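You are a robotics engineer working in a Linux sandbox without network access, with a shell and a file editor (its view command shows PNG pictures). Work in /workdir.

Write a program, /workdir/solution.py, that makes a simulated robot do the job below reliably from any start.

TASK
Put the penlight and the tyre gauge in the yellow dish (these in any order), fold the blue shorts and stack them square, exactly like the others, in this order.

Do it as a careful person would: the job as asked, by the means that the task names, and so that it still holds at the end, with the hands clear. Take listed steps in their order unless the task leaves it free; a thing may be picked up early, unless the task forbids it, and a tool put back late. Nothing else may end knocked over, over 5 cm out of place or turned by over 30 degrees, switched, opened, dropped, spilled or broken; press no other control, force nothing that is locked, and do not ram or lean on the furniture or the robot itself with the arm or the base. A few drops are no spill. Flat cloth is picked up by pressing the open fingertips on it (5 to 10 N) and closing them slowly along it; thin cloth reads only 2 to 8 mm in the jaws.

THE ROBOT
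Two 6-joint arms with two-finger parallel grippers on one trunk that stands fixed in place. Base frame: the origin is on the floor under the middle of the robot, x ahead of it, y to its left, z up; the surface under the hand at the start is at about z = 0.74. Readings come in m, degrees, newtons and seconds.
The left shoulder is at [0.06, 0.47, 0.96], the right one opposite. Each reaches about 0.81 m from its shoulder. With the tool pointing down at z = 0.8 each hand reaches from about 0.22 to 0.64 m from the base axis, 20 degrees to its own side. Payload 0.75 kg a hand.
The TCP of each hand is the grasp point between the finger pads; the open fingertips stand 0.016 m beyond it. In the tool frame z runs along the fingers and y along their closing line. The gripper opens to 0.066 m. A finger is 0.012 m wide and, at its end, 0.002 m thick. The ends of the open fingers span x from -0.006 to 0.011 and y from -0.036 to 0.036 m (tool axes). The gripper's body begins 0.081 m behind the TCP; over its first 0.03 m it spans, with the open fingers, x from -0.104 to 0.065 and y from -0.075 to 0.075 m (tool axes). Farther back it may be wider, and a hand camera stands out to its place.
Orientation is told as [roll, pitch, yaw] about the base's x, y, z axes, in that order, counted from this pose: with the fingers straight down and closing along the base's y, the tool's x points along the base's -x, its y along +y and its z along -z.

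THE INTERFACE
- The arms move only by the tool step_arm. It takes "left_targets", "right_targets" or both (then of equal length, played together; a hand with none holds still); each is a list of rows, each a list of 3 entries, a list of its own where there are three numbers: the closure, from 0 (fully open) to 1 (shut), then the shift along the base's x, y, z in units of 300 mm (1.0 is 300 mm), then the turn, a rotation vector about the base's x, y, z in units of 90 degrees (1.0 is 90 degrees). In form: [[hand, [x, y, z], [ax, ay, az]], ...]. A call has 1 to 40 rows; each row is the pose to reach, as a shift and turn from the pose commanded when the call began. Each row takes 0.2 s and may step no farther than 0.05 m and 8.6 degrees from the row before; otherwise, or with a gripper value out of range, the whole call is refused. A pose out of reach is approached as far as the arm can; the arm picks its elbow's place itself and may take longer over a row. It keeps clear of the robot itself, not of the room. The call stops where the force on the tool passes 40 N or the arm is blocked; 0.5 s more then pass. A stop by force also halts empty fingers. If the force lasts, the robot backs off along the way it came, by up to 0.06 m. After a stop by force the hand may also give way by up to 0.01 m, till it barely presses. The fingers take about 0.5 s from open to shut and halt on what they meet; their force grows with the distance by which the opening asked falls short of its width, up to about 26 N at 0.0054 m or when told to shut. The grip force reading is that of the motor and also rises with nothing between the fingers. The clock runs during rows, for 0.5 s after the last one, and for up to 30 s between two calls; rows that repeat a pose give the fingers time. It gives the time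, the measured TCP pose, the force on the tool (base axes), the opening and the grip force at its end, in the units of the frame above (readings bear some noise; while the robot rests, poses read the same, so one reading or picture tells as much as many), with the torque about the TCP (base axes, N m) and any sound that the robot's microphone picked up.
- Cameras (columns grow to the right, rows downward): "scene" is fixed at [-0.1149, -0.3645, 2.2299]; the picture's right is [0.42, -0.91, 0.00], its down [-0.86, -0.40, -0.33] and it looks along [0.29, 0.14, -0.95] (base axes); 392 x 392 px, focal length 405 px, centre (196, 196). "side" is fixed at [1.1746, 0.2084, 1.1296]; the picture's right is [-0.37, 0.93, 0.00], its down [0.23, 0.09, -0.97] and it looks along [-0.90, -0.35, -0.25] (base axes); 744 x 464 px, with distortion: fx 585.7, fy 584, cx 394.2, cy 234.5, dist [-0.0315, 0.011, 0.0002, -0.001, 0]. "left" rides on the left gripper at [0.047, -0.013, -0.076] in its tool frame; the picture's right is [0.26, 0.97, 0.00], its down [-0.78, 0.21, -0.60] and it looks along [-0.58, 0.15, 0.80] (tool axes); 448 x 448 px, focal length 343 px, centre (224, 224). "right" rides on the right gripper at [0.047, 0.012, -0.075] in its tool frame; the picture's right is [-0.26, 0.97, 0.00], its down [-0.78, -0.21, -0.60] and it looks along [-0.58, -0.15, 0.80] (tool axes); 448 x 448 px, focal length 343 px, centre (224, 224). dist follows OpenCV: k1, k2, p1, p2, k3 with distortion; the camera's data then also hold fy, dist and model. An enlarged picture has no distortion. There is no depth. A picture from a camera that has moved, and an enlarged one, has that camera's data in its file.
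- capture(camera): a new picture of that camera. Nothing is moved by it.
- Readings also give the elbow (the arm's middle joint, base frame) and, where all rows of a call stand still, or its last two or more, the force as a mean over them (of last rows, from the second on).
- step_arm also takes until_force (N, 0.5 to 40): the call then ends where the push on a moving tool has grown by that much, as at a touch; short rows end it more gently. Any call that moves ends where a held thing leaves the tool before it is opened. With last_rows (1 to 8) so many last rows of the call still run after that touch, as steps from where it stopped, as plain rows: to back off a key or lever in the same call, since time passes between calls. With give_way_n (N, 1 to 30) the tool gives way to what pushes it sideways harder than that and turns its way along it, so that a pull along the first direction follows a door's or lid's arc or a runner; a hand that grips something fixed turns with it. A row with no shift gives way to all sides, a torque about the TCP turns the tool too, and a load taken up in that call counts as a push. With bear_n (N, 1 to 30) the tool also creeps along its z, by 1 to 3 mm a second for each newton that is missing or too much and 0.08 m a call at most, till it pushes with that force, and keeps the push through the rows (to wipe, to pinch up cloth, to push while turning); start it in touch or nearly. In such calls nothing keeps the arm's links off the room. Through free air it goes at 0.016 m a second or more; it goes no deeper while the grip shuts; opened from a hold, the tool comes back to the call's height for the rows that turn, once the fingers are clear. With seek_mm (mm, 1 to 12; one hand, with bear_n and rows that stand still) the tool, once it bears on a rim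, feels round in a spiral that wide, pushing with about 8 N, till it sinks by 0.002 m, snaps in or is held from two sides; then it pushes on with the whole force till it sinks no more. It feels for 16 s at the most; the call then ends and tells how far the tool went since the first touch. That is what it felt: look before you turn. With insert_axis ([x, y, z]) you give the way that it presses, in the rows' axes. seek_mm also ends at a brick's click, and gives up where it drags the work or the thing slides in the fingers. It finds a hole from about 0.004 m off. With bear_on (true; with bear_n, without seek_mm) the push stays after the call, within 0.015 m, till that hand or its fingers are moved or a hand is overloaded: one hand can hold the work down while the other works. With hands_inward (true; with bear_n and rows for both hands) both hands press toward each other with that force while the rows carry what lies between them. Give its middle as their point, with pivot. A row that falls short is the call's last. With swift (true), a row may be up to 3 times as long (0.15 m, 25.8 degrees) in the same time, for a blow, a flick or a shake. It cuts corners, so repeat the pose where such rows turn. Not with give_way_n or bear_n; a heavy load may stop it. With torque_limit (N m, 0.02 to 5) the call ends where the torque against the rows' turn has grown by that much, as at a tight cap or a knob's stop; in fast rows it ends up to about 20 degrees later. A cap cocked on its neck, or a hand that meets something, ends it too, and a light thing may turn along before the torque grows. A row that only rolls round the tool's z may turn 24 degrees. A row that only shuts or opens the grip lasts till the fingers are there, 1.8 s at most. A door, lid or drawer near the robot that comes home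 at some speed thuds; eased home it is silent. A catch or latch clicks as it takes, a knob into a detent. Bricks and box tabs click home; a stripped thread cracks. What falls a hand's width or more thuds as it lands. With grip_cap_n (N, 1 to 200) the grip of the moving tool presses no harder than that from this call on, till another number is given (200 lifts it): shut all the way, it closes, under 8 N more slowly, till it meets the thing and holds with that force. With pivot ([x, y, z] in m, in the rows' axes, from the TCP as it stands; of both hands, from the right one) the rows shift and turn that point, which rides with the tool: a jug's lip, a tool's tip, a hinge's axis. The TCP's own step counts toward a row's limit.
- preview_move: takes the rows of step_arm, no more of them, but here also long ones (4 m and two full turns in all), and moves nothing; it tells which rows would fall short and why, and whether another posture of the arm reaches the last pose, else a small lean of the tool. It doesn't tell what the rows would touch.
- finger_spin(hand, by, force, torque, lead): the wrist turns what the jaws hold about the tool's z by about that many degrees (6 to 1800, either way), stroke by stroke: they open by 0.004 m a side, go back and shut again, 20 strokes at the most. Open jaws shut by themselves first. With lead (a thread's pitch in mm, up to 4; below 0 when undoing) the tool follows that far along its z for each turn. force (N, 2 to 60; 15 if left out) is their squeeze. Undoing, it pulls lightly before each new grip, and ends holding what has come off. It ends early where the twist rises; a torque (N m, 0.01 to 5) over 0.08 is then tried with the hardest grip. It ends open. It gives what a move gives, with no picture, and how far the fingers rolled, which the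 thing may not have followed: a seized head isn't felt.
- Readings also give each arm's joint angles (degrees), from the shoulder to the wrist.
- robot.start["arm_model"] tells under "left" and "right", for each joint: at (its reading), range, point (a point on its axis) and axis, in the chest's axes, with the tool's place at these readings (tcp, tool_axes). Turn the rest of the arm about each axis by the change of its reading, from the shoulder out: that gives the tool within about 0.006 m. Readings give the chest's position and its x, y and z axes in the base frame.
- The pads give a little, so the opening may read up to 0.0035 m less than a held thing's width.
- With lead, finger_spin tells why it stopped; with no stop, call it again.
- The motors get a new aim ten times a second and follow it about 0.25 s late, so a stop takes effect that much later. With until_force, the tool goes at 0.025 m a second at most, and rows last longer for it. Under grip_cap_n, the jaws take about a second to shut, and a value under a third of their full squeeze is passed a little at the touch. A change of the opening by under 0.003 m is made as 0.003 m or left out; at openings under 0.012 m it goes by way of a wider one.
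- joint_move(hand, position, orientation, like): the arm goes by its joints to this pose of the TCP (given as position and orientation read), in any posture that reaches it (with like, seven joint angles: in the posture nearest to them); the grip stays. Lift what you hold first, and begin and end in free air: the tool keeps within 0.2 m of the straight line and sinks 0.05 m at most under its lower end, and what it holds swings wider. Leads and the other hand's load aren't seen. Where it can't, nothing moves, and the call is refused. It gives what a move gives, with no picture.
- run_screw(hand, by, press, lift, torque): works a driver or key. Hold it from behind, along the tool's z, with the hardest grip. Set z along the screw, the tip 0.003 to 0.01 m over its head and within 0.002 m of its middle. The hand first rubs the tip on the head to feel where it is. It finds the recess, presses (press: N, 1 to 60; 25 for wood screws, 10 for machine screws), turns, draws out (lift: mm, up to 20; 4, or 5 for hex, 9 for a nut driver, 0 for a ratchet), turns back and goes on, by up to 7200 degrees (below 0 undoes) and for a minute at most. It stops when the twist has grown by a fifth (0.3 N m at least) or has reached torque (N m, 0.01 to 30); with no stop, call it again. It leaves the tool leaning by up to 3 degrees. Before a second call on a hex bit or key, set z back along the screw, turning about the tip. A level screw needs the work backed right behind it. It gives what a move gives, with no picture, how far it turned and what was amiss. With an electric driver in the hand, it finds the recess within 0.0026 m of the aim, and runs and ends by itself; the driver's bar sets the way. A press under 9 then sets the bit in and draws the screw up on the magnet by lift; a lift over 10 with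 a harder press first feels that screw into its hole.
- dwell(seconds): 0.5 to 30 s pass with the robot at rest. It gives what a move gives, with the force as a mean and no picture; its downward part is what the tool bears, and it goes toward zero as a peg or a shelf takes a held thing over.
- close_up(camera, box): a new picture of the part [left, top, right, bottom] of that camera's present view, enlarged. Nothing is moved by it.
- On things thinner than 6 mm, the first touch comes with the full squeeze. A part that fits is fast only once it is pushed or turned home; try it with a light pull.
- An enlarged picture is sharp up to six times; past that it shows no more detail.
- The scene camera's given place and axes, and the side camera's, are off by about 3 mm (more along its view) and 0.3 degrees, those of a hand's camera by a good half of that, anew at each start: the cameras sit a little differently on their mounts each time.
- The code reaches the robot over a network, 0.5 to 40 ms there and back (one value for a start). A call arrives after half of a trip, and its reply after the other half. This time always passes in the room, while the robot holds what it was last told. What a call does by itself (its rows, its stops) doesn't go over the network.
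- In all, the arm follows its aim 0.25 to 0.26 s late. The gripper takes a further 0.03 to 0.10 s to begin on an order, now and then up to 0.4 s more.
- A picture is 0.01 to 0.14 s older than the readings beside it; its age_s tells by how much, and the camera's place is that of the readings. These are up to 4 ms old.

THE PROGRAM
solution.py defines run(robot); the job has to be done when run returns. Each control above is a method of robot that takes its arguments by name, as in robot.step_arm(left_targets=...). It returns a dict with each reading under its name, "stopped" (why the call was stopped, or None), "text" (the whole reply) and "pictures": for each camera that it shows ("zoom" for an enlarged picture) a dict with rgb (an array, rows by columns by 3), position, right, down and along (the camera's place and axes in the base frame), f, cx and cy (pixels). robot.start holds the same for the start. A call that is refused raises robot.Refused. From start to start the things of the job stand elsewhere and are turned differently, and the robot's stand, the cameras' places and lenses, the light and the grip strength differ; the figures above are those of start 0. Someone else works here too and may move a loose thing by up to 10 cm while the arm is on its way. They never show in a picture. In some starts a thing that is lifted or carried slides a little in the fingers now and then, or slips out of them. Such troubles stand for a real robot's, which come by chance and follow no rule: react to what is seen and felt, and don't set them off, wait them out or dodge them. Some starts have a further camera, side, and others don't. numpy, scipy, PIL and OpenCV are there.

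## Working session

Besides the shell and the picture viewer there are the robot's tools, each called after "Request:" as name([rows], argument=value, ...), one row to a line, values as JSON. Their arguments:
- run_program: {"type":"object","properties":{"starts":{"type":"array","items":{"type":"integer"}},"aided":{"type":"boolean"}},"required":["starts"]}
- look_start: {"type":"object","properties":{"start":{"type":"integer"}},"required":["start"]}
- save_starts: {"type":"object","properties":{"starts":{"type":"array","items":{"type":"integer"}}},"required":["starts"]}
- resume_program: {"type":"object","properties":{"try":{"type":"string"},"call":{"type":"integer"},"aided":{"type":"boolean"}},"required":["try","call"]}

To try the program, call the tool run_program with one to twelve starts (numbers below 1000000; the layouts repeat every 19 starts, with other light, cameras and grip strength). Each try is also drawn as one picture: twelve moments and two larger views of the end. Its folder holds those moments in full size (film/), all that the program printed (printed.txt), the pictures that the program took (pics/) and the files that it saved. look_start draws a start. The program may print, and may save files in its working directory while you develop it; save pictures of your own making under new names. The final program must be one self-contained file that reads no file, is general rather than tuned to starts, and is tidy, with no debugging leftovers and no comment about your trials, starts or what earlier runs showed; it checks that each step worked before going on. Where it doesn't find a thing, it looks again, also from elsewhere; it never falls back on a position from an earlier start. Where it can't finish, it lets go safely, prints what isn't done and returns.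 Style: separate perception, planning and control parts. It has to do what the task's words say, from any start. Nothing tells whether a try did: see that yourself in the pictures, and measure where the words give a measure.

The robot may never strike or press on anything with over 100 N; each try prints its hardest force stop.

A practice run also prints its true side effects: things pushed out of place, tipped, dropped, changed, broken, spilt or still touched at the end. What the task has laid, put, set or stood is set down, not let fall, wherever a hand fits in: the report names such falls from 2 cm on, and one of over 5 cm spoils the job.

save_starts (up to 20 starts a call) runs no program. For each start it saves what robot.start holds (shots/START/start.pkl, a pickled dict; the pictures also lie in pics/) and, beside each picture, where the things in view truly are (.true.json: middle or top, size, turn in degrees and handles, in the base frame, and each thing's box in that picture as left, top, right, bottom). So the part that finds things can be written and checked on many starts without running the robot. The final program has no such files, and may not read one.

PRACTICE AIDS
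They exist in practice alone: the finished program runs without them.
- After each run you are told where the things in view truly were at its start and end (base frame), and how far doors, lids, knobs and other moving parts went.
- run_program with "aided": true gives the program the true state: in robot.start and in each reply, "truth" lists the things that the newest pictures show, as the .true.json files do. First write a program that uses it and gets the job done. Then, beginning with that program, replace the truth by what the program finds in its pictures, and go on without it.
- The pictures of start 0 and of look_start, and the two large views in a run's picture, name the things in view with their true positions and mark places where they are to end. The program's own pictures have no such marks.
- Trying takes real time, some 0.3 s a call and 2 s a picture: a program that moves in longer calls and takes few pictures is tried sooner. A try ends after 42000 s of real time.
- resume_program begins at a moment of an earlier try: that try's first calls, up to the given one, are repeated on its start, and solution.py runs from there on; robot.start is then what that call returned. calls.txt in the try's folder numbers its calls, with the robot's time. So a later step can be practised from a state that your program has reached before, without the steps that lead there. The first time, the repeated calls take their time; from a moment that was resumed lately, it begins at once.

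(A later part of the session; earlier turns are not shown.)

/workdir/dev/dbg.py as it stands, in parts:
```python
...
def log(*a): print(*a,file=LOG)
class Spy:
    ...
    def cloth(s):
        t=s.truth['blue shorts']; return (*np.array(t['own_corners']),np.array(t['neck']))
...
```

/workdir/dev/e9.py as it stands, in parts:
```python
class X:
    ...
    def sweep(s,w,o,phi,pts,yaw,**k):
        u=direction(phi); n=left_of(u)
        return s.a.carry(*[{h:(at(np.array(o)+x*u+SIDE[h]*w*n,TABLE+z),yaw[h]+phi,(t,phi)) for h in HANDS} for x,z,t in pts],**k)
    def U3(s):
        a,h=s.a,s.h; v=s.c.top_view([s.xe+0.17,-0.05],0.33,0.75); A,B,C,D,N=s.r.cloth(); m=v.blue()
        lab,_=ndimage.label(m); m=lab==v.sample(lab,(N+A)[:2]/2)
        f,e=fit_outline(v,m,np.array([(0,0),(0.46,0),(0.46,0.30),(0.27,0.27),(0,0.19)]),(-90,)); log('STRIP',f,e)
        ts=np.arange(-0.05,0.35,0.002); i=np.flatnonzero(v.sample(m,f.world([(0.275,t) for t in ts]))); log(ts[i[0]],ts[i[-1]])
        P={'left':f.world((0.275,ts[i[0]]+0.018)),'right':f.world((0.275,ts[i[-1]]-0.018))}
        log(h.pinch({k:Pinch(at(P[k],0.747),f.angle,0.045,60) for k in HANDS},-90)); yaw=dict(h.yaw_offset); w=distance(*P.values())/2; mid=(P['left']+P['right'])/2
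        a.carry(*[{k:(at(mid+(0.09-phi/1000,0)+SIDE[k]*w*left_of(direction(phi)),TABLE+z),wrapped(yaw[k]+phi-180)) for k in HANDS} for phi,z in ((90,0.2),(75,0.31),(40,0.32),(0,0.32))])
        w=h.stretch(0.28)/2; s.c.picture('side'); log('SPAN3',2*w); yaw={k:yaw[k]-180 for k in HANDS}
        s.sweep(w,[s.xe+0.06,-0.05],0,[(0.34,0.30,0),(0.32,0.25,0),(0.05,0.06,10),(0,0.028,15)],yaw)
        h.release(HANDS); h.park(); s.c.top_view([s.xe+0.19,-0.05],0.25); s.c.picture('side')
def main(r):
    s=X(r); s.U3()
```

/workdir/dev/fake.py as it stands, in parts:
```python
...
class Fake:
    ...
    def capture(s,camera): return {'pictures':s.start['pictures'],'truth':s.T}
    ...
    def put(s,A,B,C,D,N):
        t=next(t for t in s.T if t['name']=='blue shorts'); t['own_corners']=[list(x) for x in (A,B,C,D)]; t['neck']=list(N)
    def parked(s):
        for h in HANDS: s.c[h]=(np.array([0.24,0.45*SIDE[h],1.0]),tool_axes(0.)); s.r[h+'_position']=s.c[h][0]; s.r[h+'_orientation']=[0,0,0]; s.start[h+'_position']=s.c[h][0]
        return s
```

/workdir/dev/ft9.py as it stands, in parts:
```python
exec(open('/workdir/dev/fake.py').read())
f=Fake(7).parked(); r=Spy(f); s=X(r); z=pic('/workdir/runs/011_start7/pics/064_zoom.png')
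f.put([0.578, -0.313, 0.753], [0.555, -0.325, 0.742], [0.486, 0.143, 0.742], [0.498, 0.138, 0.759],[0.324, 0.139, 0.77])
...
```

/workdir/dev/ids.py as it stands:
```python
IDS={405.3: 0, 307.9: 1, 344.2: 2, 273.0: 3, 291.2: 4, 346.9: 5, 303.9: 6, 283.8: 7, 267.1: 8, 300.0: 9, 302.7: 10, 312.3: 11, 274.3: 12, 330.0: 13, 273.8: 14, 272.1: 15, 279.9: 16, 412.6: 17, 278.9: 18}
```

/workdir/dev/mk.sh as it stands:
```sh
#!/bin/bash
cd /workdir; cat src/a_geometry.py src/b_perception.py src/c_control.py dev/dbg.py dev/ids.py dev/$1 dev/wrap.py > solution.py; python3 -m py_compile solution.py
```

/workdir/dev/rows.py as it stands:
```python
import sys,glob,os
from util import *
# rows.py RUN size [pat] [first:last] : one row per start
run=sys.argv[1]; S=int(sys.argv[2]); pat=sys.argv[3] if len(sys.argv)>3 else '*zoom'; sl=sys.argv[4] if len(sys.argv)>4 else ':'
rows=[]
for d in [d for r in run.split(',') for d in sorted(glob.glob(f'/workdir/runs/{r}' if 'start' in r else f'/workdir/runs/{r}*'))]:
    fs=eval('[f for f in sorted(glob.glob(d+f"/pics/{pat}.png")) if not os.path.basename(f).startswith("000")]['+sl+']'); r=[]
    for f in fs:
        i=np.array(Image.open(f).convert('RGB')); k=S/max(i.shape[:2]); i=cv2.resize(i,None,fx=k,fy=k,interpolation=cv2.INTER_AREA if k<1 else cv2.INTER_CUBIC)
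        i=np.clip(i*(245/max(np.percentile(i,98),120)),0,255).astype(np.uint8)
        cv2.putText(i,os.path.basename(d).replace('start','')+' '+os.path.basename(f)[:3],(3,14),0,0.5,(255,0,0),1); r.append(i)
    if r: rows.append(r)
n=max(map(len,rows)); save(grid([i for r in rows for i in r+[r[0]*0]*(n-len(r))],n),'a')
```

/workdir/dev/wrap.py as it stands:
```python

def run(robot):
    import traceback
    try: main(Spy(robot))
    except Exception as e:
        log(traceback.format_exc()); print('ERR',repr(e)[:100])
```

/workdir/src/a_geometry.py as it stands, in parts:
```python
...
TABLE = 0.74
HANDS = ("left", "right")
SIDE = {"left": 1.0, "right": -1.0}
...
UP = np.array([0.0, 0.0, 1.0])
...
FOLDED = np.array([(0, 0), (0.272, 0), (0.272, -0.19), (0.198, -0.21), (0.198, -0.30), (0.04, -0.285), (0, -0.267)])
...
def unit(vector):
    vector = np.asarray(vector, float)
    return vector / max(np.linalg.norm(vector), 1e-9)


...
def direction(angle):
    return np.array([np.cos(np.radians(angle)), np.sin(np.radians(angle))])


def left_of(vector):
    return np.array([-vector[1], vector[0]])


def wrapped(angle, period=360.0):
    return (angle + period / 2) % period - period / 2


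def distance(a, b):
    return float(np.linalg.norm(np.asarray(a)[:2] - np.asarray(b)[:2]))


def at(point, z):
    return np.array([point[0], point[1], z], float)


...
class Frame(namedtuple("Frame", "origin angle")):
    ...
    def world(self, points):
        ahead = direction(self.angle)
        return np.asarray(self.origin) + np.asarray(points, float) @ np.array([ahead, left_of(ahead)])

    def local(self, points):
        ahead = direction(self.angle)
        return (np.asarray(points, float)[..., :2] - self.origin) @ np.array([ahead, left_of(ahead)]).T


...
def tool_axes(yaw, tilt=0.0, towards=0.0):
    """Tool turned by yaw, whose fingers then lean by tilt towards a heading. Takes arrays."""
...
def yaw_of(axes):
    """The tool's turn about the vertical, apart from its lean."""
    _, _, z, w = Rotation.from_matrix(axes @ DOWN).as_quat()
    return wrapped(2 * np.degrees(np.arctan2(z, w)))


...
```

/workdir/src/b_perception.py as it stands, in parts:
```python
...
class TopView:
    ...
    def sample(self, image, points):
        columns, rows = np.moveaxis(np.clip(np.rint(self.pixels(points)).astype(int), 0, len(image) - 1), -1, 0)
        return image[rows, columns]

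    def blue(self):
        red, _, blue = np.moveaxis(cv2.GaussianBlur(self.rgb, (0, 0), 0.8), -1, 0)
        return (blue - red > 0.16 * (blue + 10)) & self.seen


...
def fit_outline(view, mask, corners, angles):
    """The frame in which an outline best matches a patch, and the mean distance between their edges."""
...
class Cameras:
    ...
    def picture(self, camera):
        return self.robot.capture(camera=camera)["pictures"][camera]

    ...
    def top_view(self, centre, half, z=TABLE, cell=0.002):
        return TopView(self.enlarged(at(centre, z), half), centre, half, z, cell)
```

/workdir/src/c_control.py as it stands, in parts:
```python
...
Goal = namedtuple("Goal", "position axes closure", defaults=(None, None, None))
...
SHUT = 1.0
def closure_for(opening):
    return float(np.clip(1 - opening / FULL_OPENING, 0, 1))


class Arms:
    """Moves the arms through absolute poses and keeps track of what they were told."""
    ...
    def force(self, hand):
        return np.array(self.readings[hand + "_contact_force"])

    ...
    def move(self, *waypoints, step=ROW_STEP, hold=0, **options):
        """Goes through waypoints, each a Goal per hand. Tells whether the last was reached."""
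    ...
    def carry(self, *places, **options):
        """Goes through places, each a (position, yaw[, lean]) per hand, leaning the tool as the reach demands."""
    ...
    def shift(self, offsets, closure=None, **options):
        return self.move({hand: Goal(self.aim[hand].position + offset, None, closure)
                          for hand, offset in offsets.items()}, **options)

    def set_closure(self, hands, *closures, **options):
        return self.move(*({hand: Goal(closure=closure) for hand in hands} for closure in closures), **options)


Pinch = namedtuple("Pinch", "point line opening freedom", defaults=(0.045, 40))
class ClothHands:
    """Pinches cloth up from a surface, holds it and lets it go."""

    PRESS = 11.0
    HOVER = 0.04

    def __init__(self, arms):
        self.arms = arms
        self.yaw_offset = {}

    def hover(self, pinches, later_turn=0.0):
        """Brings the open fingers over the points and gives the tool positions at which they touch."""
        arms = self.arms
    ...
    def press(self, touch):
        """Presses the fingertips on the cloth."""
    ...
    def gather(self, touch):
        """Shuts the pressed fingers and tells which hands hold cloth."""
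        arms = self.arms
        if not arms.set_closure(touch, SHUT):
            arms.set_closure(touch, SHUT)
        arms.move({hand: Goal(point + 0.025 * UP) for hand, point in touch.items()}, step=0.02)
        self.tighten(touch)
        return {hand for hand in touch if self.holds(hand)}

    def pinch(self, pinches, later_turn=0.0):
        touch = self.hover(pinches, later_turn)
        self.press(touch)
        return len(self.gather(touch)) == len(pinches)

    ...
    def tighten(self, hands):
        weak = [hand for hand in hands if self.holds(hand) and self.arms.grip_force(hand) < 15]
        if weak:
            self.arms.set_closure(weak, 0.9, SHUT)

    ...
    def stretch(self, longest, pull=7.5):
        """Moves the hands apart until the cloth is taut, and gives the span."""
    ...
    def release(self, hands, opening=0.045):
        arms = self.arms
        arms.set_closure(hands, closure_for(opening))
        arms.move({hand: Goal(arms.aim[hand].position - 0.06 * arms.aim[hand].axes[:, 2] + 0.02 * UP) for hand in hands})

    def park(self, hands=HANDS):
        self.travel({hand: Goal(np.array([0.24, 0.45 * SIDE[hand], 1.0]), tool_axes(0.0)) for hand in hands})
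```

View /workdir/view/a.png

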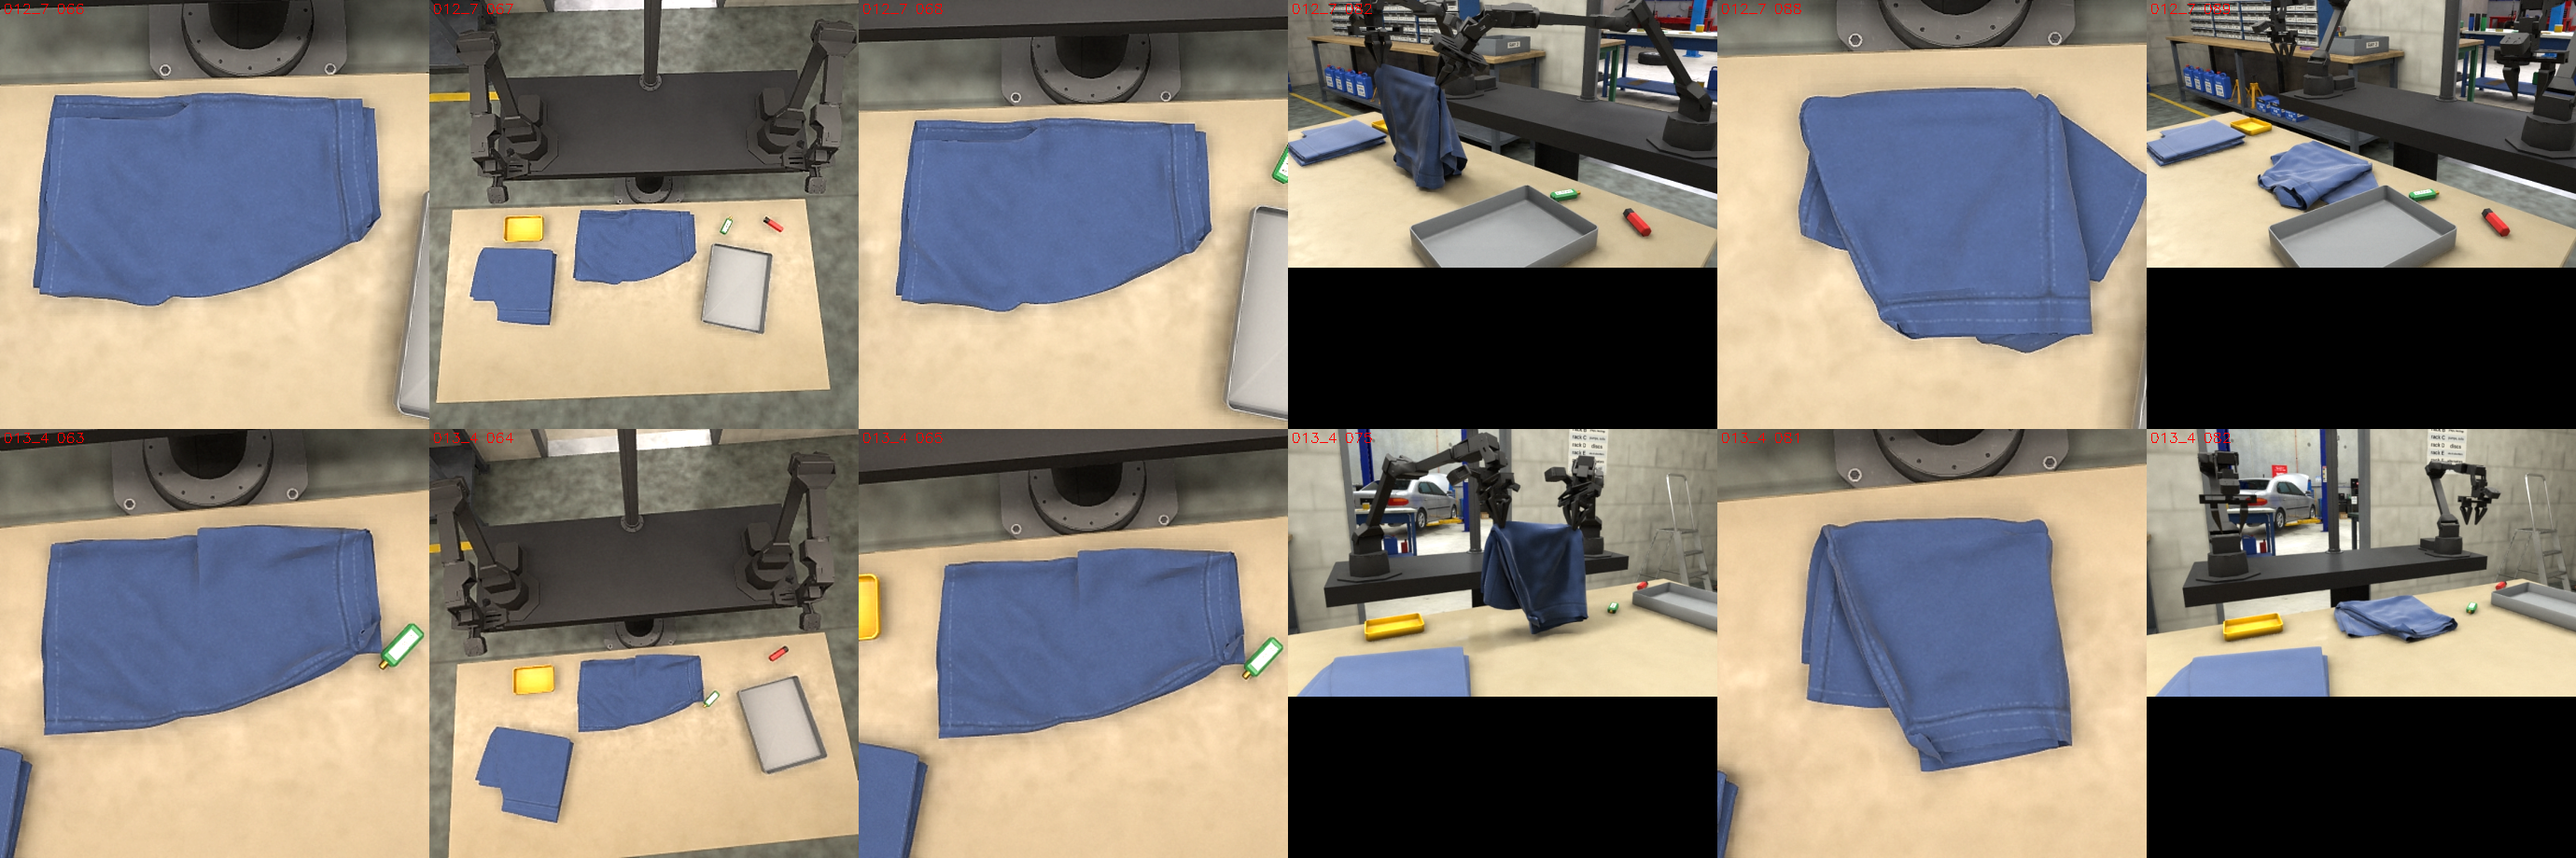

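```bash
cd /workdir/dev
python3 - <<'E'
s=open('e9.py').read()
s=s.replace("ts[i[0]]+0.018","ts[i[0]]+0.022").replace("ts[i[-1]]-0.018","ts[i[-1]]-0.022").replace("f.angle,0.045,60","f.angle,0.064,60")
s=s.replace("def main(r):\n    s=X(r); s.U3()",'''    def pack(s,c,z=0.752):
        v=s.c.top_view(c,0.27,z); m=v.blue(); lab,_=ndimage.label(m); m=lab==v.sample(lab,np.array(c))
        f,e=fit_outline(v,m,FOLDED,(-15,15)); log('PACK',f,e); return v,m,f
    def dragH(s):
        a,h=s.a,s.h; v,m,f=s.pack([s.xe+0.19,-0.05]); P=v.points[m]; L=f.local(P); L=L[L[:,1]<-0.24]; H=L[np.argmax(L@[0.7,-0.7])]
        g=H+[-0.016,0.016]; log('H',H)
        h.pinch({'right':Pinch(at(f.world(g),0.745),f.angle-45,0.05,60)}); y=yaw_of(a.aim['right'].axes); p0=f.world(g); p1=s.pile.world(g); d=unit(p1-p0)
        a.carry({'right':(at(p0+0.04*d,0.80),y)},{'right':(at(p0+0.10*d,0.835),y)}); s.c.picture('side')
        a.carry({'right':(at((p0+p1)/2+0.03*d,0.84),y)},step=0.03); s.c.picture('side')
        a.carry({'right':(at(p1-0.06*d,0.83),y)},{'right':(at(p1,0.795),y)},step=0.03)
        h.release(['right']); h.park(['right']); s.c.top_view(s.pile.world([0.13,-0.14]),0.27,0.78); s.c.picture('side')
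def main(r):
    s=X(r); s.h.PRESS=8; s.U3(); s.dragH()''')
open('e9.py','w').write(s)
E
./mk.sh e9.py
```

```text
(no output)
```

Request:
resume_program(try="011_start7", call=51, aided=true)

```text
start 7: the program ran to its end; ended at 142 s after 35 calls; force stops 0; side effects: none; picture: runs/014_start7/film.png
truly, at the start (base frame, m): penlight middle [0.384, 0.471, 0.751], turned -126.0 degrees; yellow dish inside top [0.37, -0.52, 0.744], turned -90.0 degrees; tyre gauge middle [0.381, 0.287, 0.749], turned 149.0 degrees; blue shorts middle [0.6, 0.296, 0.777], its own corners (two of the hem, then the upper outer ends) [[0.58, 0.254, 0.745], [0.709, 0.236, 0.745], [0.73, 0.338, 0.75], [0.59, 0.394, 0.746]], the middle of its top edge [0.678, 0.3, 0.745], 18% lying open; grey laundry tray middle [0.621, 0.298, 0.762], turned -12.0 degrees
truly, at the end (base frame, m): penlight middle [0.384, 0.471, 0.751], turned -126.0 degrees; yellow dish inside top [0.37, -0.52, 0.744], turned -90.0 degrees; tyre gauge middle [0.381, 0.287, 0.749], turned 149.0 degrees; blue shorts middle [0.624, -0.438, 0.781], its own corners (two of the hem, then the upper outer ends) [[0.553, -0.503, 0.773], [0.557, -0.273, 0.741], [0.639, -0.336, 0.745], [0.714, -0.609, 0.801]], the middle of its top edge [0.68, -0.455, 0.773], 29% lying open; yellow dish middle [0.37, -0.52, 0.752], turned -90.0 degrees; folded blue shorts middle [0.584, -0.56, 0.764], turned -93.0 degrees; folded blue shorts middle [0.576, -0.557, 0.748], turned -95.0 degrees
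```

Request:
resume_program(try="011_start4", call=48, aided=true)

```text
start 4: the program ran to its end; ended at 135 s after 33 calls; force stops 0; side effects: none; picture: runs/015_start4/film.png
truly, at the start (base frame, m): penlight middle [0.353, 0.516, 0.751], turned 118.0 degrees; yellow dish inside top [0.37, -0.42, 0.744], turned -90.0 degrees; tyre gauge middle [0.527, 0.224, 0.749], turned -26.0 degrees; blue shorts middle [0.59, 0.456, 0.777], its own corners (two of the hem, then the upper outer ends) [[0.587, 0.41, 0.745], [0.714, 0.441, 0.745], [0.694, 0.544, 0.75], [0.544, 0.543, 0.746]], the middle of its top edge [0.661, 0.489, 0.745], 18% lying open
truly, at the end (base frame, m): penlight middle [0.353, 0.516, 0.751], turned 118.0 degrees; yellow dish inside top [0.37, -0.422, 0.744], turned -91.0 degrees; tyre gauge middle [0.503, 0.233, 0.749], turned -50.0 degrees; blue shorts middle [0.619, -0.399, 0.773], its own corners (two of the hem, then the upper outer ends) [[0.574, -0.395, 0.741], [0.725, -0.583, 0.776], [0.754, -0.404, 0.774], [0.754, -0.414, 0.803]], the middle of its top edge [0.741, -0.268, 0.748], 35% lying open; yellow dish middle [0.37, -0.422, 0.752], turned -91.0 degrees; grey laundry tray middle [0.608, 0.469, 0.762], turned 10.0 degrees
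```

```bash
cd /workdir/dev; python3 rows.py 014,015 400 '*[me]' -6:; for d in 014_start7 015_start4; do grep  "press\|gather\|SPAN\|PACK\|^H" ../runs/$d/log.txt | sed -e 's/\[ */[/g' -e 's/  */ /g'| cut -c1-220; done
```

```text
#4 [94.5 rt12] press<pinch | l [0.318 -0.113 0.758] e[-2 3 8] F[-1 2 7] o0.064 g0 y-14 t33 | r [0.555 -0.131 0.762] e[-3 -4 9] F[-4 -4 5] o0.064 g1 y-3 t12
#5 [95.2 rt17] press<pinch | l [0.319 -0.114 0.758] e[-2 3 11] F[-1 2 7] o0.064 g1 y-14 t33 | r [0.555 -0.131 0.762] e[-2 -3 13] F[-7 -5 9] o0.064 g1 y-3 t12
#6 [97.9 rt41] gather<pinch | l [0.321 -0.115 0.758] e[1 1 12] F[1 -1 9] o0.0063 g15 y-14 t34 | r [0.557 -0.128 0.763] e[0 0 14] F[-4 -4 8] o0.0122 g20 y-3 t13
#7 [98.8 rt51] gather<pinch | l [0.317 -0.105 0.76 ] e[-2 9 -26] F[2 -8 -2] o0.0063 g14 y-14 t32 | r [0.549 -0.134 0.767] e[-6 -5 -21] F[7 5 -2] o0.0109 g18 y-3 t11
#8 [104.9 rt95] tighten<gather | l [0.316 -0.105 0.761] e[-3 9 -24] F[1 -4 -2] o0.0076 g6 y-14 t31
SPAN3 0.2713780020561725
PACK Frame(origin=array([0.424, 0.047]), angle=np.float64(-22.42173773645871)) 0.019637490640394044
H [0.254 -0.24 ]
#21 [127.2 rt185] press<pinch | r [0.555 -0.252 0.761] e[-5 -5 8] F[-4 -2 2] o0.0479 g0 y23 t2
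#22 [127.9 rt189] press<pinch | r [0.557 -0.251 0.759] e[-3 -4 12] F[-3 -2 6] o0.0508 g0 y23 t2
#23 [129.2 rt198] gather<pinch | r [0.557 -0.248 0.759] e[-2 -2 12] F[-1 0 11] o0.0071 g15 y23 t1
#24 [130.2 rt205] gather<pinch | r [0.547 -0.253 0.766] e[-12 -2 -20] F[-1 0 -2] o0.004 g8 y23 t4
#25 [131.3 rt213] tighten<gather | r [0.547 -0.253 0.767] e[-11 -2 -19] F[2 2 -3] o0.0034 g21 y23 t4
#4 [94.3 rt9] press<pinch | l [0.339 -0.061 0.761] e[-2 1 7] F[-3 8 11] o0.0637 g0 y-5 t17 | r [0.54 -0.078 0.762] e[-1 -1 10] F[1 1 3] o0.0624 g0 y-4 t16
#5 [95.0 rt15] press<pinch | l [0.339 -0.062 0.761] e[-2 1 7] F[-2 7 10] o0.0637 g0 y-5 t17 | r [0.541 -0.077 0.761] e[1 0 16] F[-2 -2 8] o0.0637 g0 y-4 t17
#6 [97.5 rt42] gather<pinch | l [0.34 -0.065 0.761] e[0 -2 8] F[-1 3 10] o0.0073 g25 y-5 t17 | r [0.541 -0.075 0.762] e[1 2 16] F[-5 -3 7] o0.0065 g22 y-4 t17
#7 [98.6 rt54] gather<pinch | l [0.336 -0.055 0.763] e[-3 6 -24] F[4 -8 -1] o0.0073 g25 y-5 t16 | r [0.533 -0.083 0.766] e[-7 -6 -22] F[3 4 -1] o0.0065 g22 y-4 t15
SPAN3 0.20054358628487723
PACK Frame(origin=array([0.319, 0.099]), angle=np.float64(0.849325739510391)) 0.005323515633938889
H [0.196 -0.282]
#19 [117.2 rt155] press<pinch | r [0.503 -0.164 0.764] e[0 -1 11] F[1 0 2] o0.0505 g0 y46 t2
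#20 [117.9 rt160] press<pinch | r [0.504 -0.164 0.763] e[1 0 16] F[-1 -1 7] o0.0505 g0 y46 t2
#21 [123.5 rt200] gather<pinch | r [0.503 -0.16 0.762] e[0 3 15] F[-3 -1 8] o0.0043 g10 y46 t2
#22 [124.4 rt208] gather<pinch | r [0.494 -0.167 0.77 ] e[-8 -3 -16] F[4 3 -2] o0.0043 g10 y46 t3
#23 [125.3 rt215] tighten<gather | r [0.494 -0.167 0.772] e[-9 -3 -14] F[5 5 -1] o0.0035 g33 y46 t3
```

View /workdir/view/a.png

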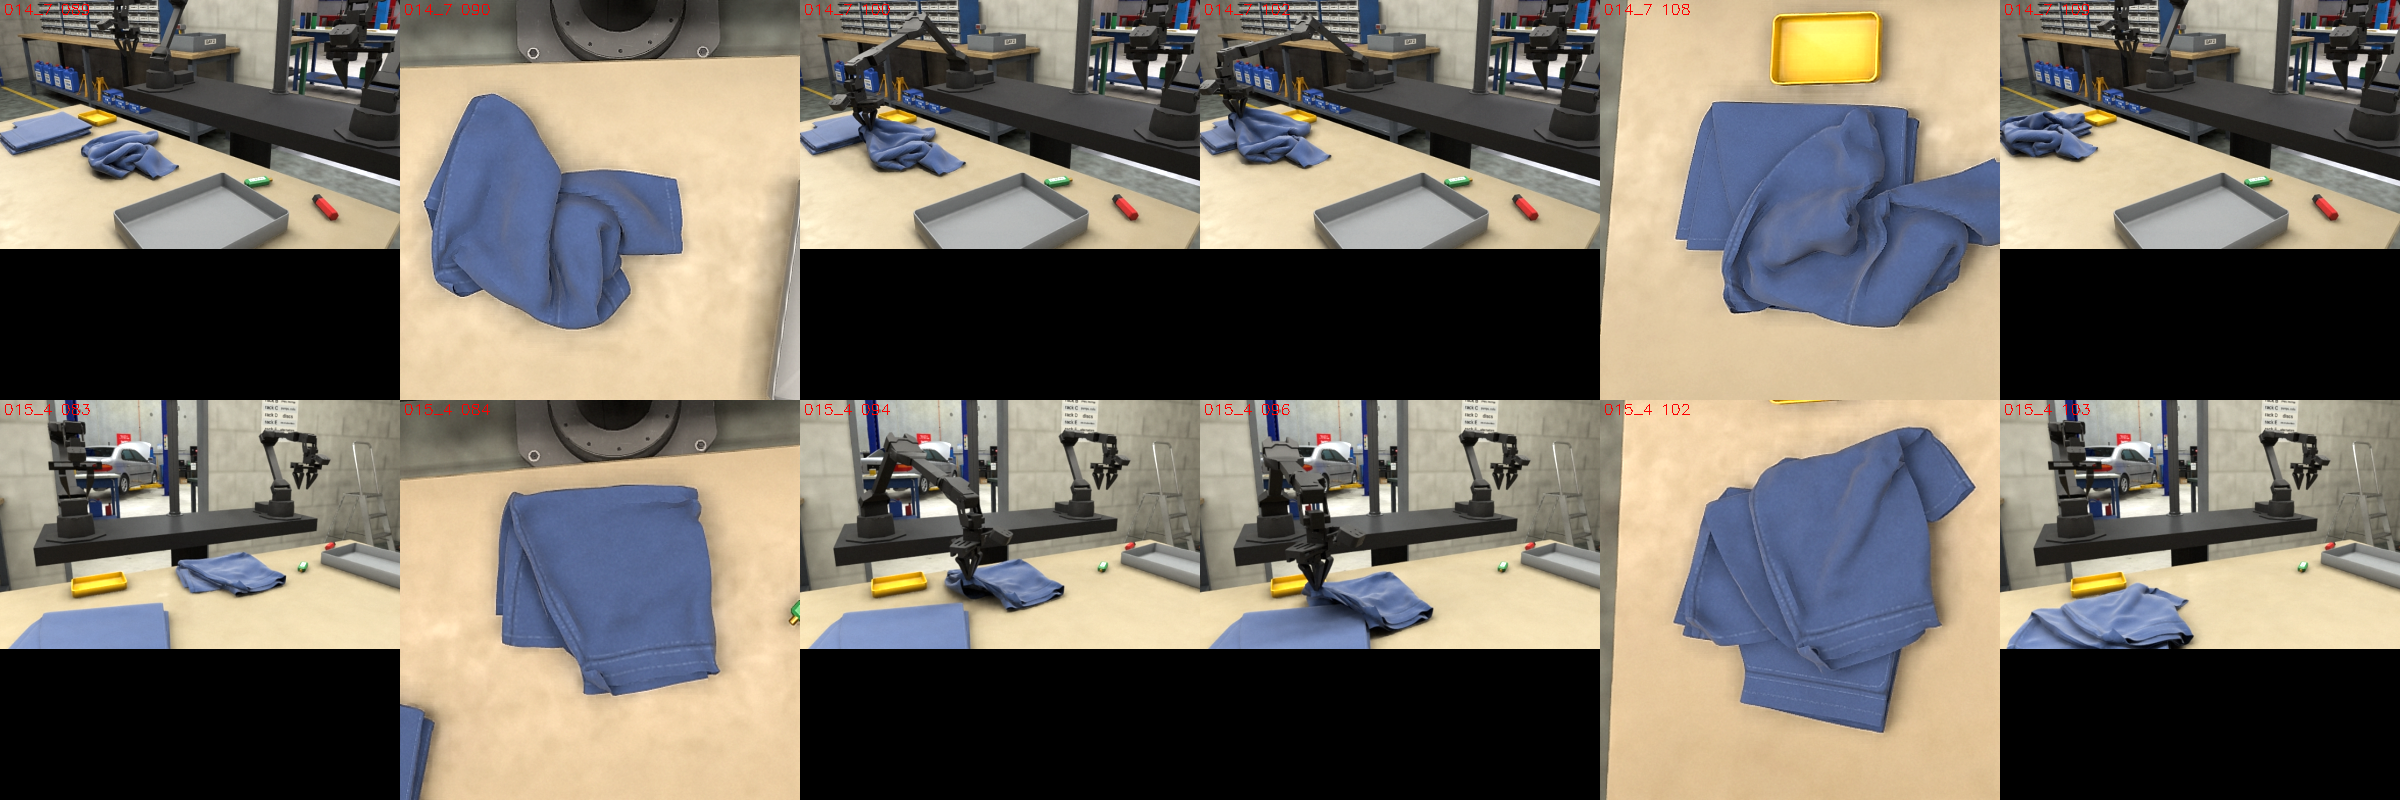

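```bash
cd /workdir/dev; cat > e10.py <<'E'
def main(r):
    a=Arms(r); h=ClothHands(a); h.PRESS=9
    for k in HANDS: a.aim[k]=Goal(np.array([0.24,0.45*SIDE[k],1.0]),tool_axes(0.),closure_for(0.045))
    K='right'
    def up(t): a.move({K:Goal(t[K]+0.03*UP)},step=0.02)
    def m1(t): a.set_closure([K],1.0); up(t); a.set_closure([K],0.95); a.set_closure([K],1.0); a.set_closure([K],1.0,grip_cap_n=40); a.set_closure([K],1.0,grip_cap_n=200)
    def m2(t): a.set_closure([K],1.0,grip_cap_n=18); up(t)
    def m3(t): a.set_closure([K],1.0,grip_cap_n=50); up(t)
    def m4(t): a.set_closure([K],0.85,grip_cap_n=200); a.move({K:Goal(t[K]+0.012*UP)}); a.set_closure([K],1.0); up(t)
    def m5(t): a.move({K:Goal(a.aim[K].position+0.001*UP,None,0.8)},{K:Goal(a.aim[K].position+0.002*UP,None,0.8)},{K:Goal(t[K]+0.004*UP,None,0.9)},{K:Goal(t[K]+0.006*UP,None,1.0)}); up(t)
    def m6(t): a.move(*[{K:Goal(None,None,c)} for c in np.linspace(0.1,1,8)],bear_n=6); up(t)
    def m7(t): a.set_closure([K],0.985); up(t); a.set_closure([K],1.0)
    for m,p in zip((m1,m2,m3,m4,m5,m6,m7),((0.52,-0.25),(0.38,-0.25),(0.52,-0.14),(0.38,-0.14),(0.50,-0.04),(0.37,-0.04),(0.42,0.04))):
        log('==',m.__name__); t=h.hover({K:Pinch(at(p,0.747),90,0.064,40)}); h.press(t); m(t); a.move({K:Goal(t[K]+0.01*UP)}); h.release([K],0.064); r.capture(camera='scene') if m in(m2,m7) else None
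E
./mk.sh e10.py
```

```text
(no output)
```

Request:
resume_program(try="011_start7", call=51, aided=true)

```text
start 7: the program ran to its end; ended at 172 s after 66 calls; force stops 0; side effects: none; picture: runs/016_start7/film.png
truly, at the start (base frame, m): penlight middle [0.384, 0.471, 0.751], turned -126.0 degrees; yellow dish inside top [0.37, -0.52, 0.744], turned -90.0 degrees; tyre gauge middle [0.381, 0.287, 0.749], turned 149.0 degrees; blue shorts middle [0.6, 0.296, 0.777], its own corners (two of the hem, then the upper outer ends) [[0.58, 0.254, 0.745], [0.709, 0.236, 0.745], [0.73, 0.338, 0.75], [0.59, 0.394, 0.746]], the middle of its top edge [0.678, 0.3, 0.745], 18% lying open; grey laundry tray middle [0.621, 0.298, 0.762], turned -12.0 degrees
truly, at the end (base frame, m): penlight middle [0.384, 0.471, 0.751], turned -126.0 degrees; yellow dish inside top [0.37, -0.52, 0.744], turned -90.0 degrees; tyre gauge middle [0.381, 0.287, 0.749], turned 149.0 degrees; blue shorts middle [0.418, -0.107, 0.748], its own corners (two of the hem, then the upper outer ends) [[0.546, -0.328, 0.758], [0.538, -0.341, 0.742], [0.446, 0.102, 0.742], [0.462, 0.083, 0.757]], the middle of its top edge [0.303, 0.086, 0.778], 47% lying open; grey laundry tray middle [0.622, 0.3, 0.762], turned -12.0 degrees
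```

```bash
cd /workdir/dev; grep -v "travel\|release\|capture" ../runs/016_start7/log.txt | sed -e 's/\[ */[/g' -e 's/  */ /g' -e 's/rt[0-9]*//' -e 's/| r \[[-0-9.]* [-0-9.]* /z/' | cut -c1-150
```

```text
== m1
#2 [92.1 ] press<main z0.765] e[-1 -3 10] F[0 0 1] o0.0645 g0 y-0 t1
#3 [92.8 ] press<main z0.761] e[0 -3 13] F[-2 0 6] o0.0645 g0 y-0 t1
#4 [95.4 ] m1<main z0.76 ] e[0 -2 12] F[-2 0 7] o0.0036 g21 y-0 t1
#5 [96.5 ] up<m1 z0.778] e[-7 -4 -15] F[4 2 -2] o0.0036 g21 y-0 t2
#6 [97.2 ] m1<main z0.778] e[-8 -4 -15] F[3 2 -2] o0.0036 g20 y-0 t2
#7 [97.9 ] m1<main z0.778] e[-8 -4 -15] F[3 2 -2] o0.0036 g21 y-0 t2
#8 [98.6 ] m1<main z0.779] e[-8 -4 -14] F[3 2 -1] o0.0036 g21 y-0 t2
#9 [99.3 ] m1<main z0.779] e[-8 -5 -14] F[4 2 -1] o0.0036 g21 y-0 t2
#10 [100.0 ] main<run z0.778] e[-2 -2 5] F[2 2 1] o0.0036 g20 y-0 t1
== m2
#14 [105.1 ] press<main z0.769] e[2 -5 12] F[1 1 1] o0.0645 g0 y-0 t1
#15 [105.8 ] press<main z0.763] e[2 -4 11] F[1 0 2] o0.0645 g0 y-0 t1
#16 [107.1 ] press<main z0.761] e[2 -3 14] F[1 -2 11] o0.0636 g0 y-0 t1
#17 [109.2 ] m2<main z0.76 ] e[3 -2 13] F[-1 0 10] o0.012 g15 y-0 t2
#18 [110.8 ] up<m2 z0.786] e[-8 -5 -7] F[0 0 -3] o0.0057 g19 y-0 t2
#19 [111.5 ] main<run z0.784] e[-1 -1 11] F[1 1 2] o0.0057 g20 y-0 t1
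== m3
#24 [116.9 ] press<main z0.761] e[-4 -7 7] F[-6 -5 5] o0.0647 g0 y-0 t1
#25 [118.1 ] press<main z0.761] e[-2 -5 12] F[-6 -6 9] o0.0638 g1 y-0 t1
#26 [120.8 ] m3<main z0.76 ] e[1 -3 11] F[-4 -3 10] o0.0086 g21 y-0 t1
#27 [121.9 ] up<m3 z0.774] e[-6 -5 -19] F[6 5 -2] o0.0082 g20 y-0 t2
#28 [122.6 ] main<run z0.774] e[-3 -3 1] F[4 2 1] o0.0082 g20 y-0 t1
== m4
#32 [127.7 ] press<main z0.768] e[2 -4 11] F[1 2 2] o0.0636 g0 y-0 t1
#33 [128.4 ] press<main z0.762] e[2 -3 11] F[0 2 4] o0.0636 g0 y-0 t2
#34 [129.1 ] press<main z0.761] e[2 -3 15] F[0 0 8] o0.0638 g1 y-0 t2
#35 [130.8 ] m4<main z0.761] e[2 -1 15] F[-1 -1 9] o0.0126 g9 y-0 t2
#36 [131.5 ] m4<main z0.764] e[-7 -7 -11] F[1 0 -1] o0.0124 g8 y0 t1
#37 [132.9 ] m4<main z0.765] e[-6 -7 -10] F[2 0 -2] o0.0092 g21 y0 t1
#38 [133.7 ] up<m4 z0.782] e[-6 -7 -11] F[2 2 -4] o0.009 g21 y0 t1
#39 [134.4 ] main<run z0.782] e[-2 -2 9] F[0 0 1] o0.008 g20 y0 t1
== m5
#43 [139.7 ] press<main z0.763] e[-1 -4 11] F[-5 -6 8] o0.0638 g0 y0 t16
#44 [141.2 ] m5<main z0.762] e[-2 -6 -6] F[4 3 4] o0.0109 g18 y0 t16
#45 [142.6 ] up<m5 z0.77 ] e[-6 -10 -22] F[5 6 -2] o0.0103 g20 y0 t15
#46 [143.3 ] main<run z0.771] e[-4 -6 -1] F[1 1 0] o0.0103 g20 y0 t16
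== m6
#50 [148.4 ] press<main z0.765] e[0 -3 10] F[0 2 1] o0.064 g0 y0 t1
#51 [149.1 ] press<main z0.761] e[1 -2 15] F[0 1 8] o0.0645 g0 y0 t1
#52 [152.6 ] m6<main z0.76 ] e[1 -2 14] F[2 3 8] o0.0073 g14 y0 t2
#53 [153.7 ] up<m6 z0.777] e[-6 -10 -16] F[2 0 -3] o0.0071 g14 y0 t2
#54 [154.4 ] main<run z0.777] e[-3 -5 4] F[2 2 0] o0.0071 g14 y0 t0
== m7
#58 [159.7 ] press<main z0.765] e[1 -5 15] F[-2 -4 6] o0.0645 g0 y0 t24
#59 [160.4 ] press<main z0.764] e[2 -4 19] F[-5 -8 11] o0.0645 g0 y0 t25
#60 [162.6 ] m7<main z0.764] e[3 -1 19] F[1 1 11] o0.0073 g16 y0 t25
#61 [163.7 ] up<m7 z0.772] e[-4 -10 -19] F[5 8 -3] o0.0071 g16 y1 t23
#62 [164.4 ] m7<main z0.772] e[-5 -10 -19] F[4 8 -2] o0.0071 g16 y1 t23
#63 [165.1 ] main<run z0.77 ] e[-4 -8 -1] F[2 5 0] o0.0071 g16 y1 t24
```

```bash
cd /workdir
python3 - <<'E'
s=open('src/c_control.py').read()
s=s.replace("""        if not arms.set_closure(touch, SHUT):
            arms.set_closure(touch, SHUT)""","""        if not arms.set_closure(touch, SHUT, grip_cap_n=self.GRIP):
            arms.set_closure(touch, SHUT)""")
s=s.replace("    PRESS = 11.0\n","    PRESS = 9.0\n    GRIP = 28.0\n")
s=s.replace("self.arms.set_closure(weak, 0.9, SHUT)","self.arms.set_closure(weak, 0.95, SHUT)")
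open('src/c_control.py','w').write(s)
s=open('dev/e9.py').read()
s=s[:s.index("    def U3(s):")]+'''    def U3(s,o,phi):
        a,h=s.a,s.h; v=s.c.top_view([s.xe+0.17,-0.05],0.33,0.75); A,B,C,D,N=s.r.cloth(); m=v.blue()
        lab,_=ndimage.label(m); m=lab==v.sample(lab,(N+A)[:2]/2)
        f,e=fit_outline(v,m,np.array([(0,0),(0.46,0),(0.46,0.30),(0.27,0.27),(0,0.19)]),(-90,)); log('STRIP',f,e)
        ts=np.arange(-0.05,0.35,0.002); i=np.flatnonzero(v.sample(m,f.world([(0.275,t) for t in ts]))); log(ts[i[0]],ts[i[-1]])
        P={'left':f.world((0.275,ts[i[0]]+0.022)),'right':f.world((0.275,ts[i[-1]]-0.02))}
        log(h.pinch({k:Pinch(at(P[k],0.747),f.angle,0.056,60) for k in HANDS},-90)); yaw=dict(h.yaw_offset); w=distance(*P.values())/2; mid=(P['left']+P['right'])/2
        a.carry(*[{k:(at(mid+(0.09-p/1000,0)+SIDE[k]*w*left_of(direction(p)),TABLE+z),wrapped(yaw[k]+p-180)) for k in HANDS} for p,z in ((90,0.2),(75,0.31),(45,0.32),(phi,0.32))])
        w=h.stretch(0.28)/2; log('SPAN3',2*w); yaw={k:yaw[k]-180 for k in HANDS}
        s.sweep(w,o,phi,[(0.32,0.30,0),(0.30,0.25,0),(0.05,0.06,10),(0,0.032,10)],yaw)
    def pack(s,c,z=0.752):
        v=s.c.top_view(c,0.27,z); m=v.blue(); lab,_=ndimage.label(m); m=lab==v.sample(lab,np.array(c))
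        f,e=fit_outline(v,m,FOLDED,(-15,15)); log('PACK',f,e); return v,m,f
    def push(s,p,ang,d,opening=0.064,yaw=None,z=0.741):
        a,h=s.a,s.h; u=direction(ang)
        t=h.hover({'right':Pinch(at(p,z),ang+90 if yaw is None else yaw,opening,10)})['right']; y=yaw_of(a.aim['right'].axes)
        a.move({'right':Goal(t+0.003*UP)},step=0.02); a.move({'right':Goal(t+0.003*UP+at(d*u,0))},step=0.015); a.shift({'right':at(-0.02*u,0)}); a.shift({'right':0.08*UP})
def main(r):
    s=X(r); a,h=s.a,s.h
    if s.me==7:
        s.U3([0.45,-0.13],25); h.release(['left']); h.park(['left']); s.c.top_view([0.55,-0.1],0.3); y=yaw_of(a.aim['right'].axes)
        a.carry(*[{'right':(p,y+d)} for p,d in (((0.53,-0.30,0.82),10),((0.59,-0.43,0.835),30))],step=0.03); s.c.top_view([0.55,-0.35],0.33)
        a.carry(*[{'right':(p,y+d)} for p,d in (((0.61,-0.52,0.83),25),((0.58,-0.59,0.82),5),((0.53,-0.62,0.81),-10),((0.455,-0.63,0.80),-20))],step=0.03)
        h.release(['right']); h.park(['right']); s.c.top_view(s.pile.world([0.13,-0.1]),0.3,0.78)
    else:
        s.U3([0.39,-0.02],0); h.release(HANDS); h.park(); v,m,f=s.pack([0.52,-0.02])
        s.push(f.world([-0.025,-0.13]),f.angle,0.12); h.park(['right']); s.pack([0.62,-0.02])
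        s.push(s.pile.world([0.22,-0.235]),s.pile.angle+180,0.1,0.0,s.pile.angle+90); h.park(['right']); s.c.top_view([0.66,-0.42],0.3)
        s.push(s.pile.world([0.03,0.02]),s.pile.angle-90,0.10); h.park(['right']); s.c.top_view([0.66,-0.42],0.3)
'''
open('dev/e11.py','w').write(s)
E
cd dev; ./mk.sh e11.py; cat > ft11.py <<'E'
exec(open('/workdir/dev/fake.py').read())
for i,z,c in((7,'011_start7/pics/064',([0.578, -0.313, 0.753], [0.555, -0.325, 0.742], [0.486, 0.143, 0.742], [0.498, 0.138, 0.759],[0.324, 0.139, 0.77])),(4,'011_start4/pics/061',([0.557, -0.258, 0.756], [0.556, -0.263, 0.742], [0.501, 0.201, 0.741], [0.475, 0.186, 0.765],[0.335, 0.206, 0.761]))):
    f=Fake(i).parked(); r=Spy(f); z=pic(f'/workdir/runs/{z}_zoom.png'); f.put(*c)
    f.close_up=lambda **k:{'pictures':{'zoom':z},'truth':f.T}
    main(r)
E
python3 ft11.py; grep -B1 "BAD" /tmp/fk/log.txt | cut -c1-220
```

```text
Traceback (most recent call last):
  File "/workdir/dev/ft11.py", line 5, in <module>
    main(r)
    ~~~~^^^
  File "<string>", line 566, in main
  File "<string>", line 555, in U3
  File "<string>", line 545, in sweep
  File "<string>", line 378, in carry
  File "<string>", line 196, in choose_orientations
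Setback: the right hand does not reach [ 0.79 -0.1   1.04]
```

```bash
cd /workdir/dev; sed -i 's/s.U3(\[0.45,-0.13\],25)/s.U3([0.41,-0.15],25)/' e11.py; ./mk.sh e11.py; python3 ft11.py; grep -B1 "BAD" /tmp/fk/log.txt | cut -c1-220
```

```text
#21 [34.8 rt1] push<main | r [ 0.646 -0.533  0.756] e[0 0 0] F[ 0 10 12] o0.003 g25 y-14 t40
    >> BAD {'right': -5}
#22 [35.5 rt1] push<main | r [ 0.665 -0.538  0.756] e[0 0 0] F[ 0 10 12] o0.003 g25 y-14 t40
    >> BAD {'right': -3}<string>:528: RuntimeWarning: invalid value encountered in arccos
```

```bash
cd /workdir/dev; sed -i 's/\[0.22,-0.235\]),s.pile.angle+180,0.1,/[0.24,-0.255]),s.pile.angle+180,0.12,/; s/s.pile.world(\[0.03,0.02\])/s.pile.world([0.06,0.035])/' e11.py; ./mk.sh e11.py; python3 ft11.py 2>&1| tail -1; grep -B1 "BAD" /tmp/fk/log.txt | cut -c1-220
```

```text
<string>:528: RuntimeWarning: invalid value encountered in arccos
#21 [35.2 rt1] push<main | r [ 0.64  -0.553  0.756] e[0 0 0] F[ 0 10 12] o0.003 g25 y-14 t44
    >> BAD {'right': -16}
#22 [35.9 rt1] push<main | r [ 0.66  -0.557  0.756] e[0 0 0] F[ 0 10 12] o0.003 g25 y-14 t44
    >> BAD {'right': -7}
#23 [36.8 rt1] push<main | r [ 0.66  -0.557  0.836] e[0 0 0] F[ 0 10 12] o0.003 g25 y-14 t44
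    >> BAD {'right': -6}
```

Request:
resume_program(try="011_start7", call=51, aided=true)

```text
start 7: the program ran to its end; ended at 123 s after 22 calls; force stops 0; side effects: none; picture: runs/017_start7/film.png
truly, at the start (base frame, m): penlight middle [0.384, 0.471, 0.751], turned -126.0 degrees; yellow dish inside top [0.37, -0.52, 0.744], turned -90.0 degrees; tyre gauge middle [0.381, 0.287, 0.749], turned 149.0 degrees; blue shorts middle [0.6, 0.296, 0.777], its own corners (two of the hem, then the upper outer ends) [[0.58, 0.254, 0.745], [0.709, 0.236, 0.745], [0.73, 0.338, 0.75], [0.59, 0.394, 0.746]], the middle of its top edge [0.678, 0.3, 0.745], 18% lying open; grey laundry tray middle [0.621, 0.298, 0.762], turned -12.0 degrees
truly, at the end (base frame, m): penlight middle [0.384, 0.471, 0.751], turned -126.0 degrees; yellow dish inside top [0.37, -0.52, 0.744], turned -90.0 degrees; tyre gauge middle [0.381, 0.287, 0.749], turned 149.0 degrees; blue shorts middle [0.536, -0.47, 0.776], its own corners (two of the hem, then the upper outer ends) [[0.615, -0.603, 0.779], [0.639, -0.576, 0.776], [0.7, -0.455, 0.775], [0.688, -0.489, 0.79]], the middle of its top edge [0.651, -0.323, 0.778], 31% lying open; yellow dish middle [0.37, -0.52, 0.752], turned -90.0 degrees; folded blue shorts middle [0.584, -0.56, 0.764], turned -93.0 degrees; folded blue shorts middle [0.576, -0.557, 0.748], turned -95.0 degrees
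```

Request:
resume_program(try="011_start4", call=48, aided=true)

```text
start 4: the program ran to its end; ended at 147 s after 35 calls; force stops 0; side effects: work shorts pile was pushed out of place; picture: runs/018_start4/film.png
truly, at the start (base frame, m): penlight middle [0.353, 0.516, 0.751], turned 118.0 degrees; yellow dish inside top [0.37, -0.42, 0.744], turned -90.0 degrees; tyre gauge middle [0.527, 0.224, 0.749], turned -26.0 degrees; blue shorts middle [0.59, 0.456, 0.777], its own corners (two of the hem, then the upper outer ends) [[0.587, 0.41, 0.745], [0.714, 0.441, 0.745], [0.694, 0.544, 0.75], [0.544, 0.543, 0.746]], the middle of its top edge [0.661, 0.489, 0.745], 18% lying open
truly, at the end (base frame, m): penlight middle [0.353, 0.516, 0.751], turned 118.0 degrees; yellow dish inside top [0.37, -0.42, 0.744], turned -90.0 degrees; tyre gauge middle [0.503, 0.233, 0.749], turned -50.0 degrees; blue shorts middle [0.537, 0.002, 0.752], its own corners (two of the hem, then the upper outer ends) [[0.577, -0.144, 0.742], [0.609, -0.144, 0.75], [0.682, -0.039, 0.741], [0.67, -0.015, 0.764]], the middle of its top edge [0.669, 0.137, 0.761], 29% lying open; yellow dish middle [0.37, -0.42, 0.752], turned -90.0 degrees; folded blue shorts middle [0.598, -0.489, 0.764], turned -119.0 degrees; folded blue shorts middle [0.609, -0.472, 0.748], turned -122.0 degrees; grey laundry tray middle [0.608, 0.469, 0.762], turned 10.0 degrees
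```

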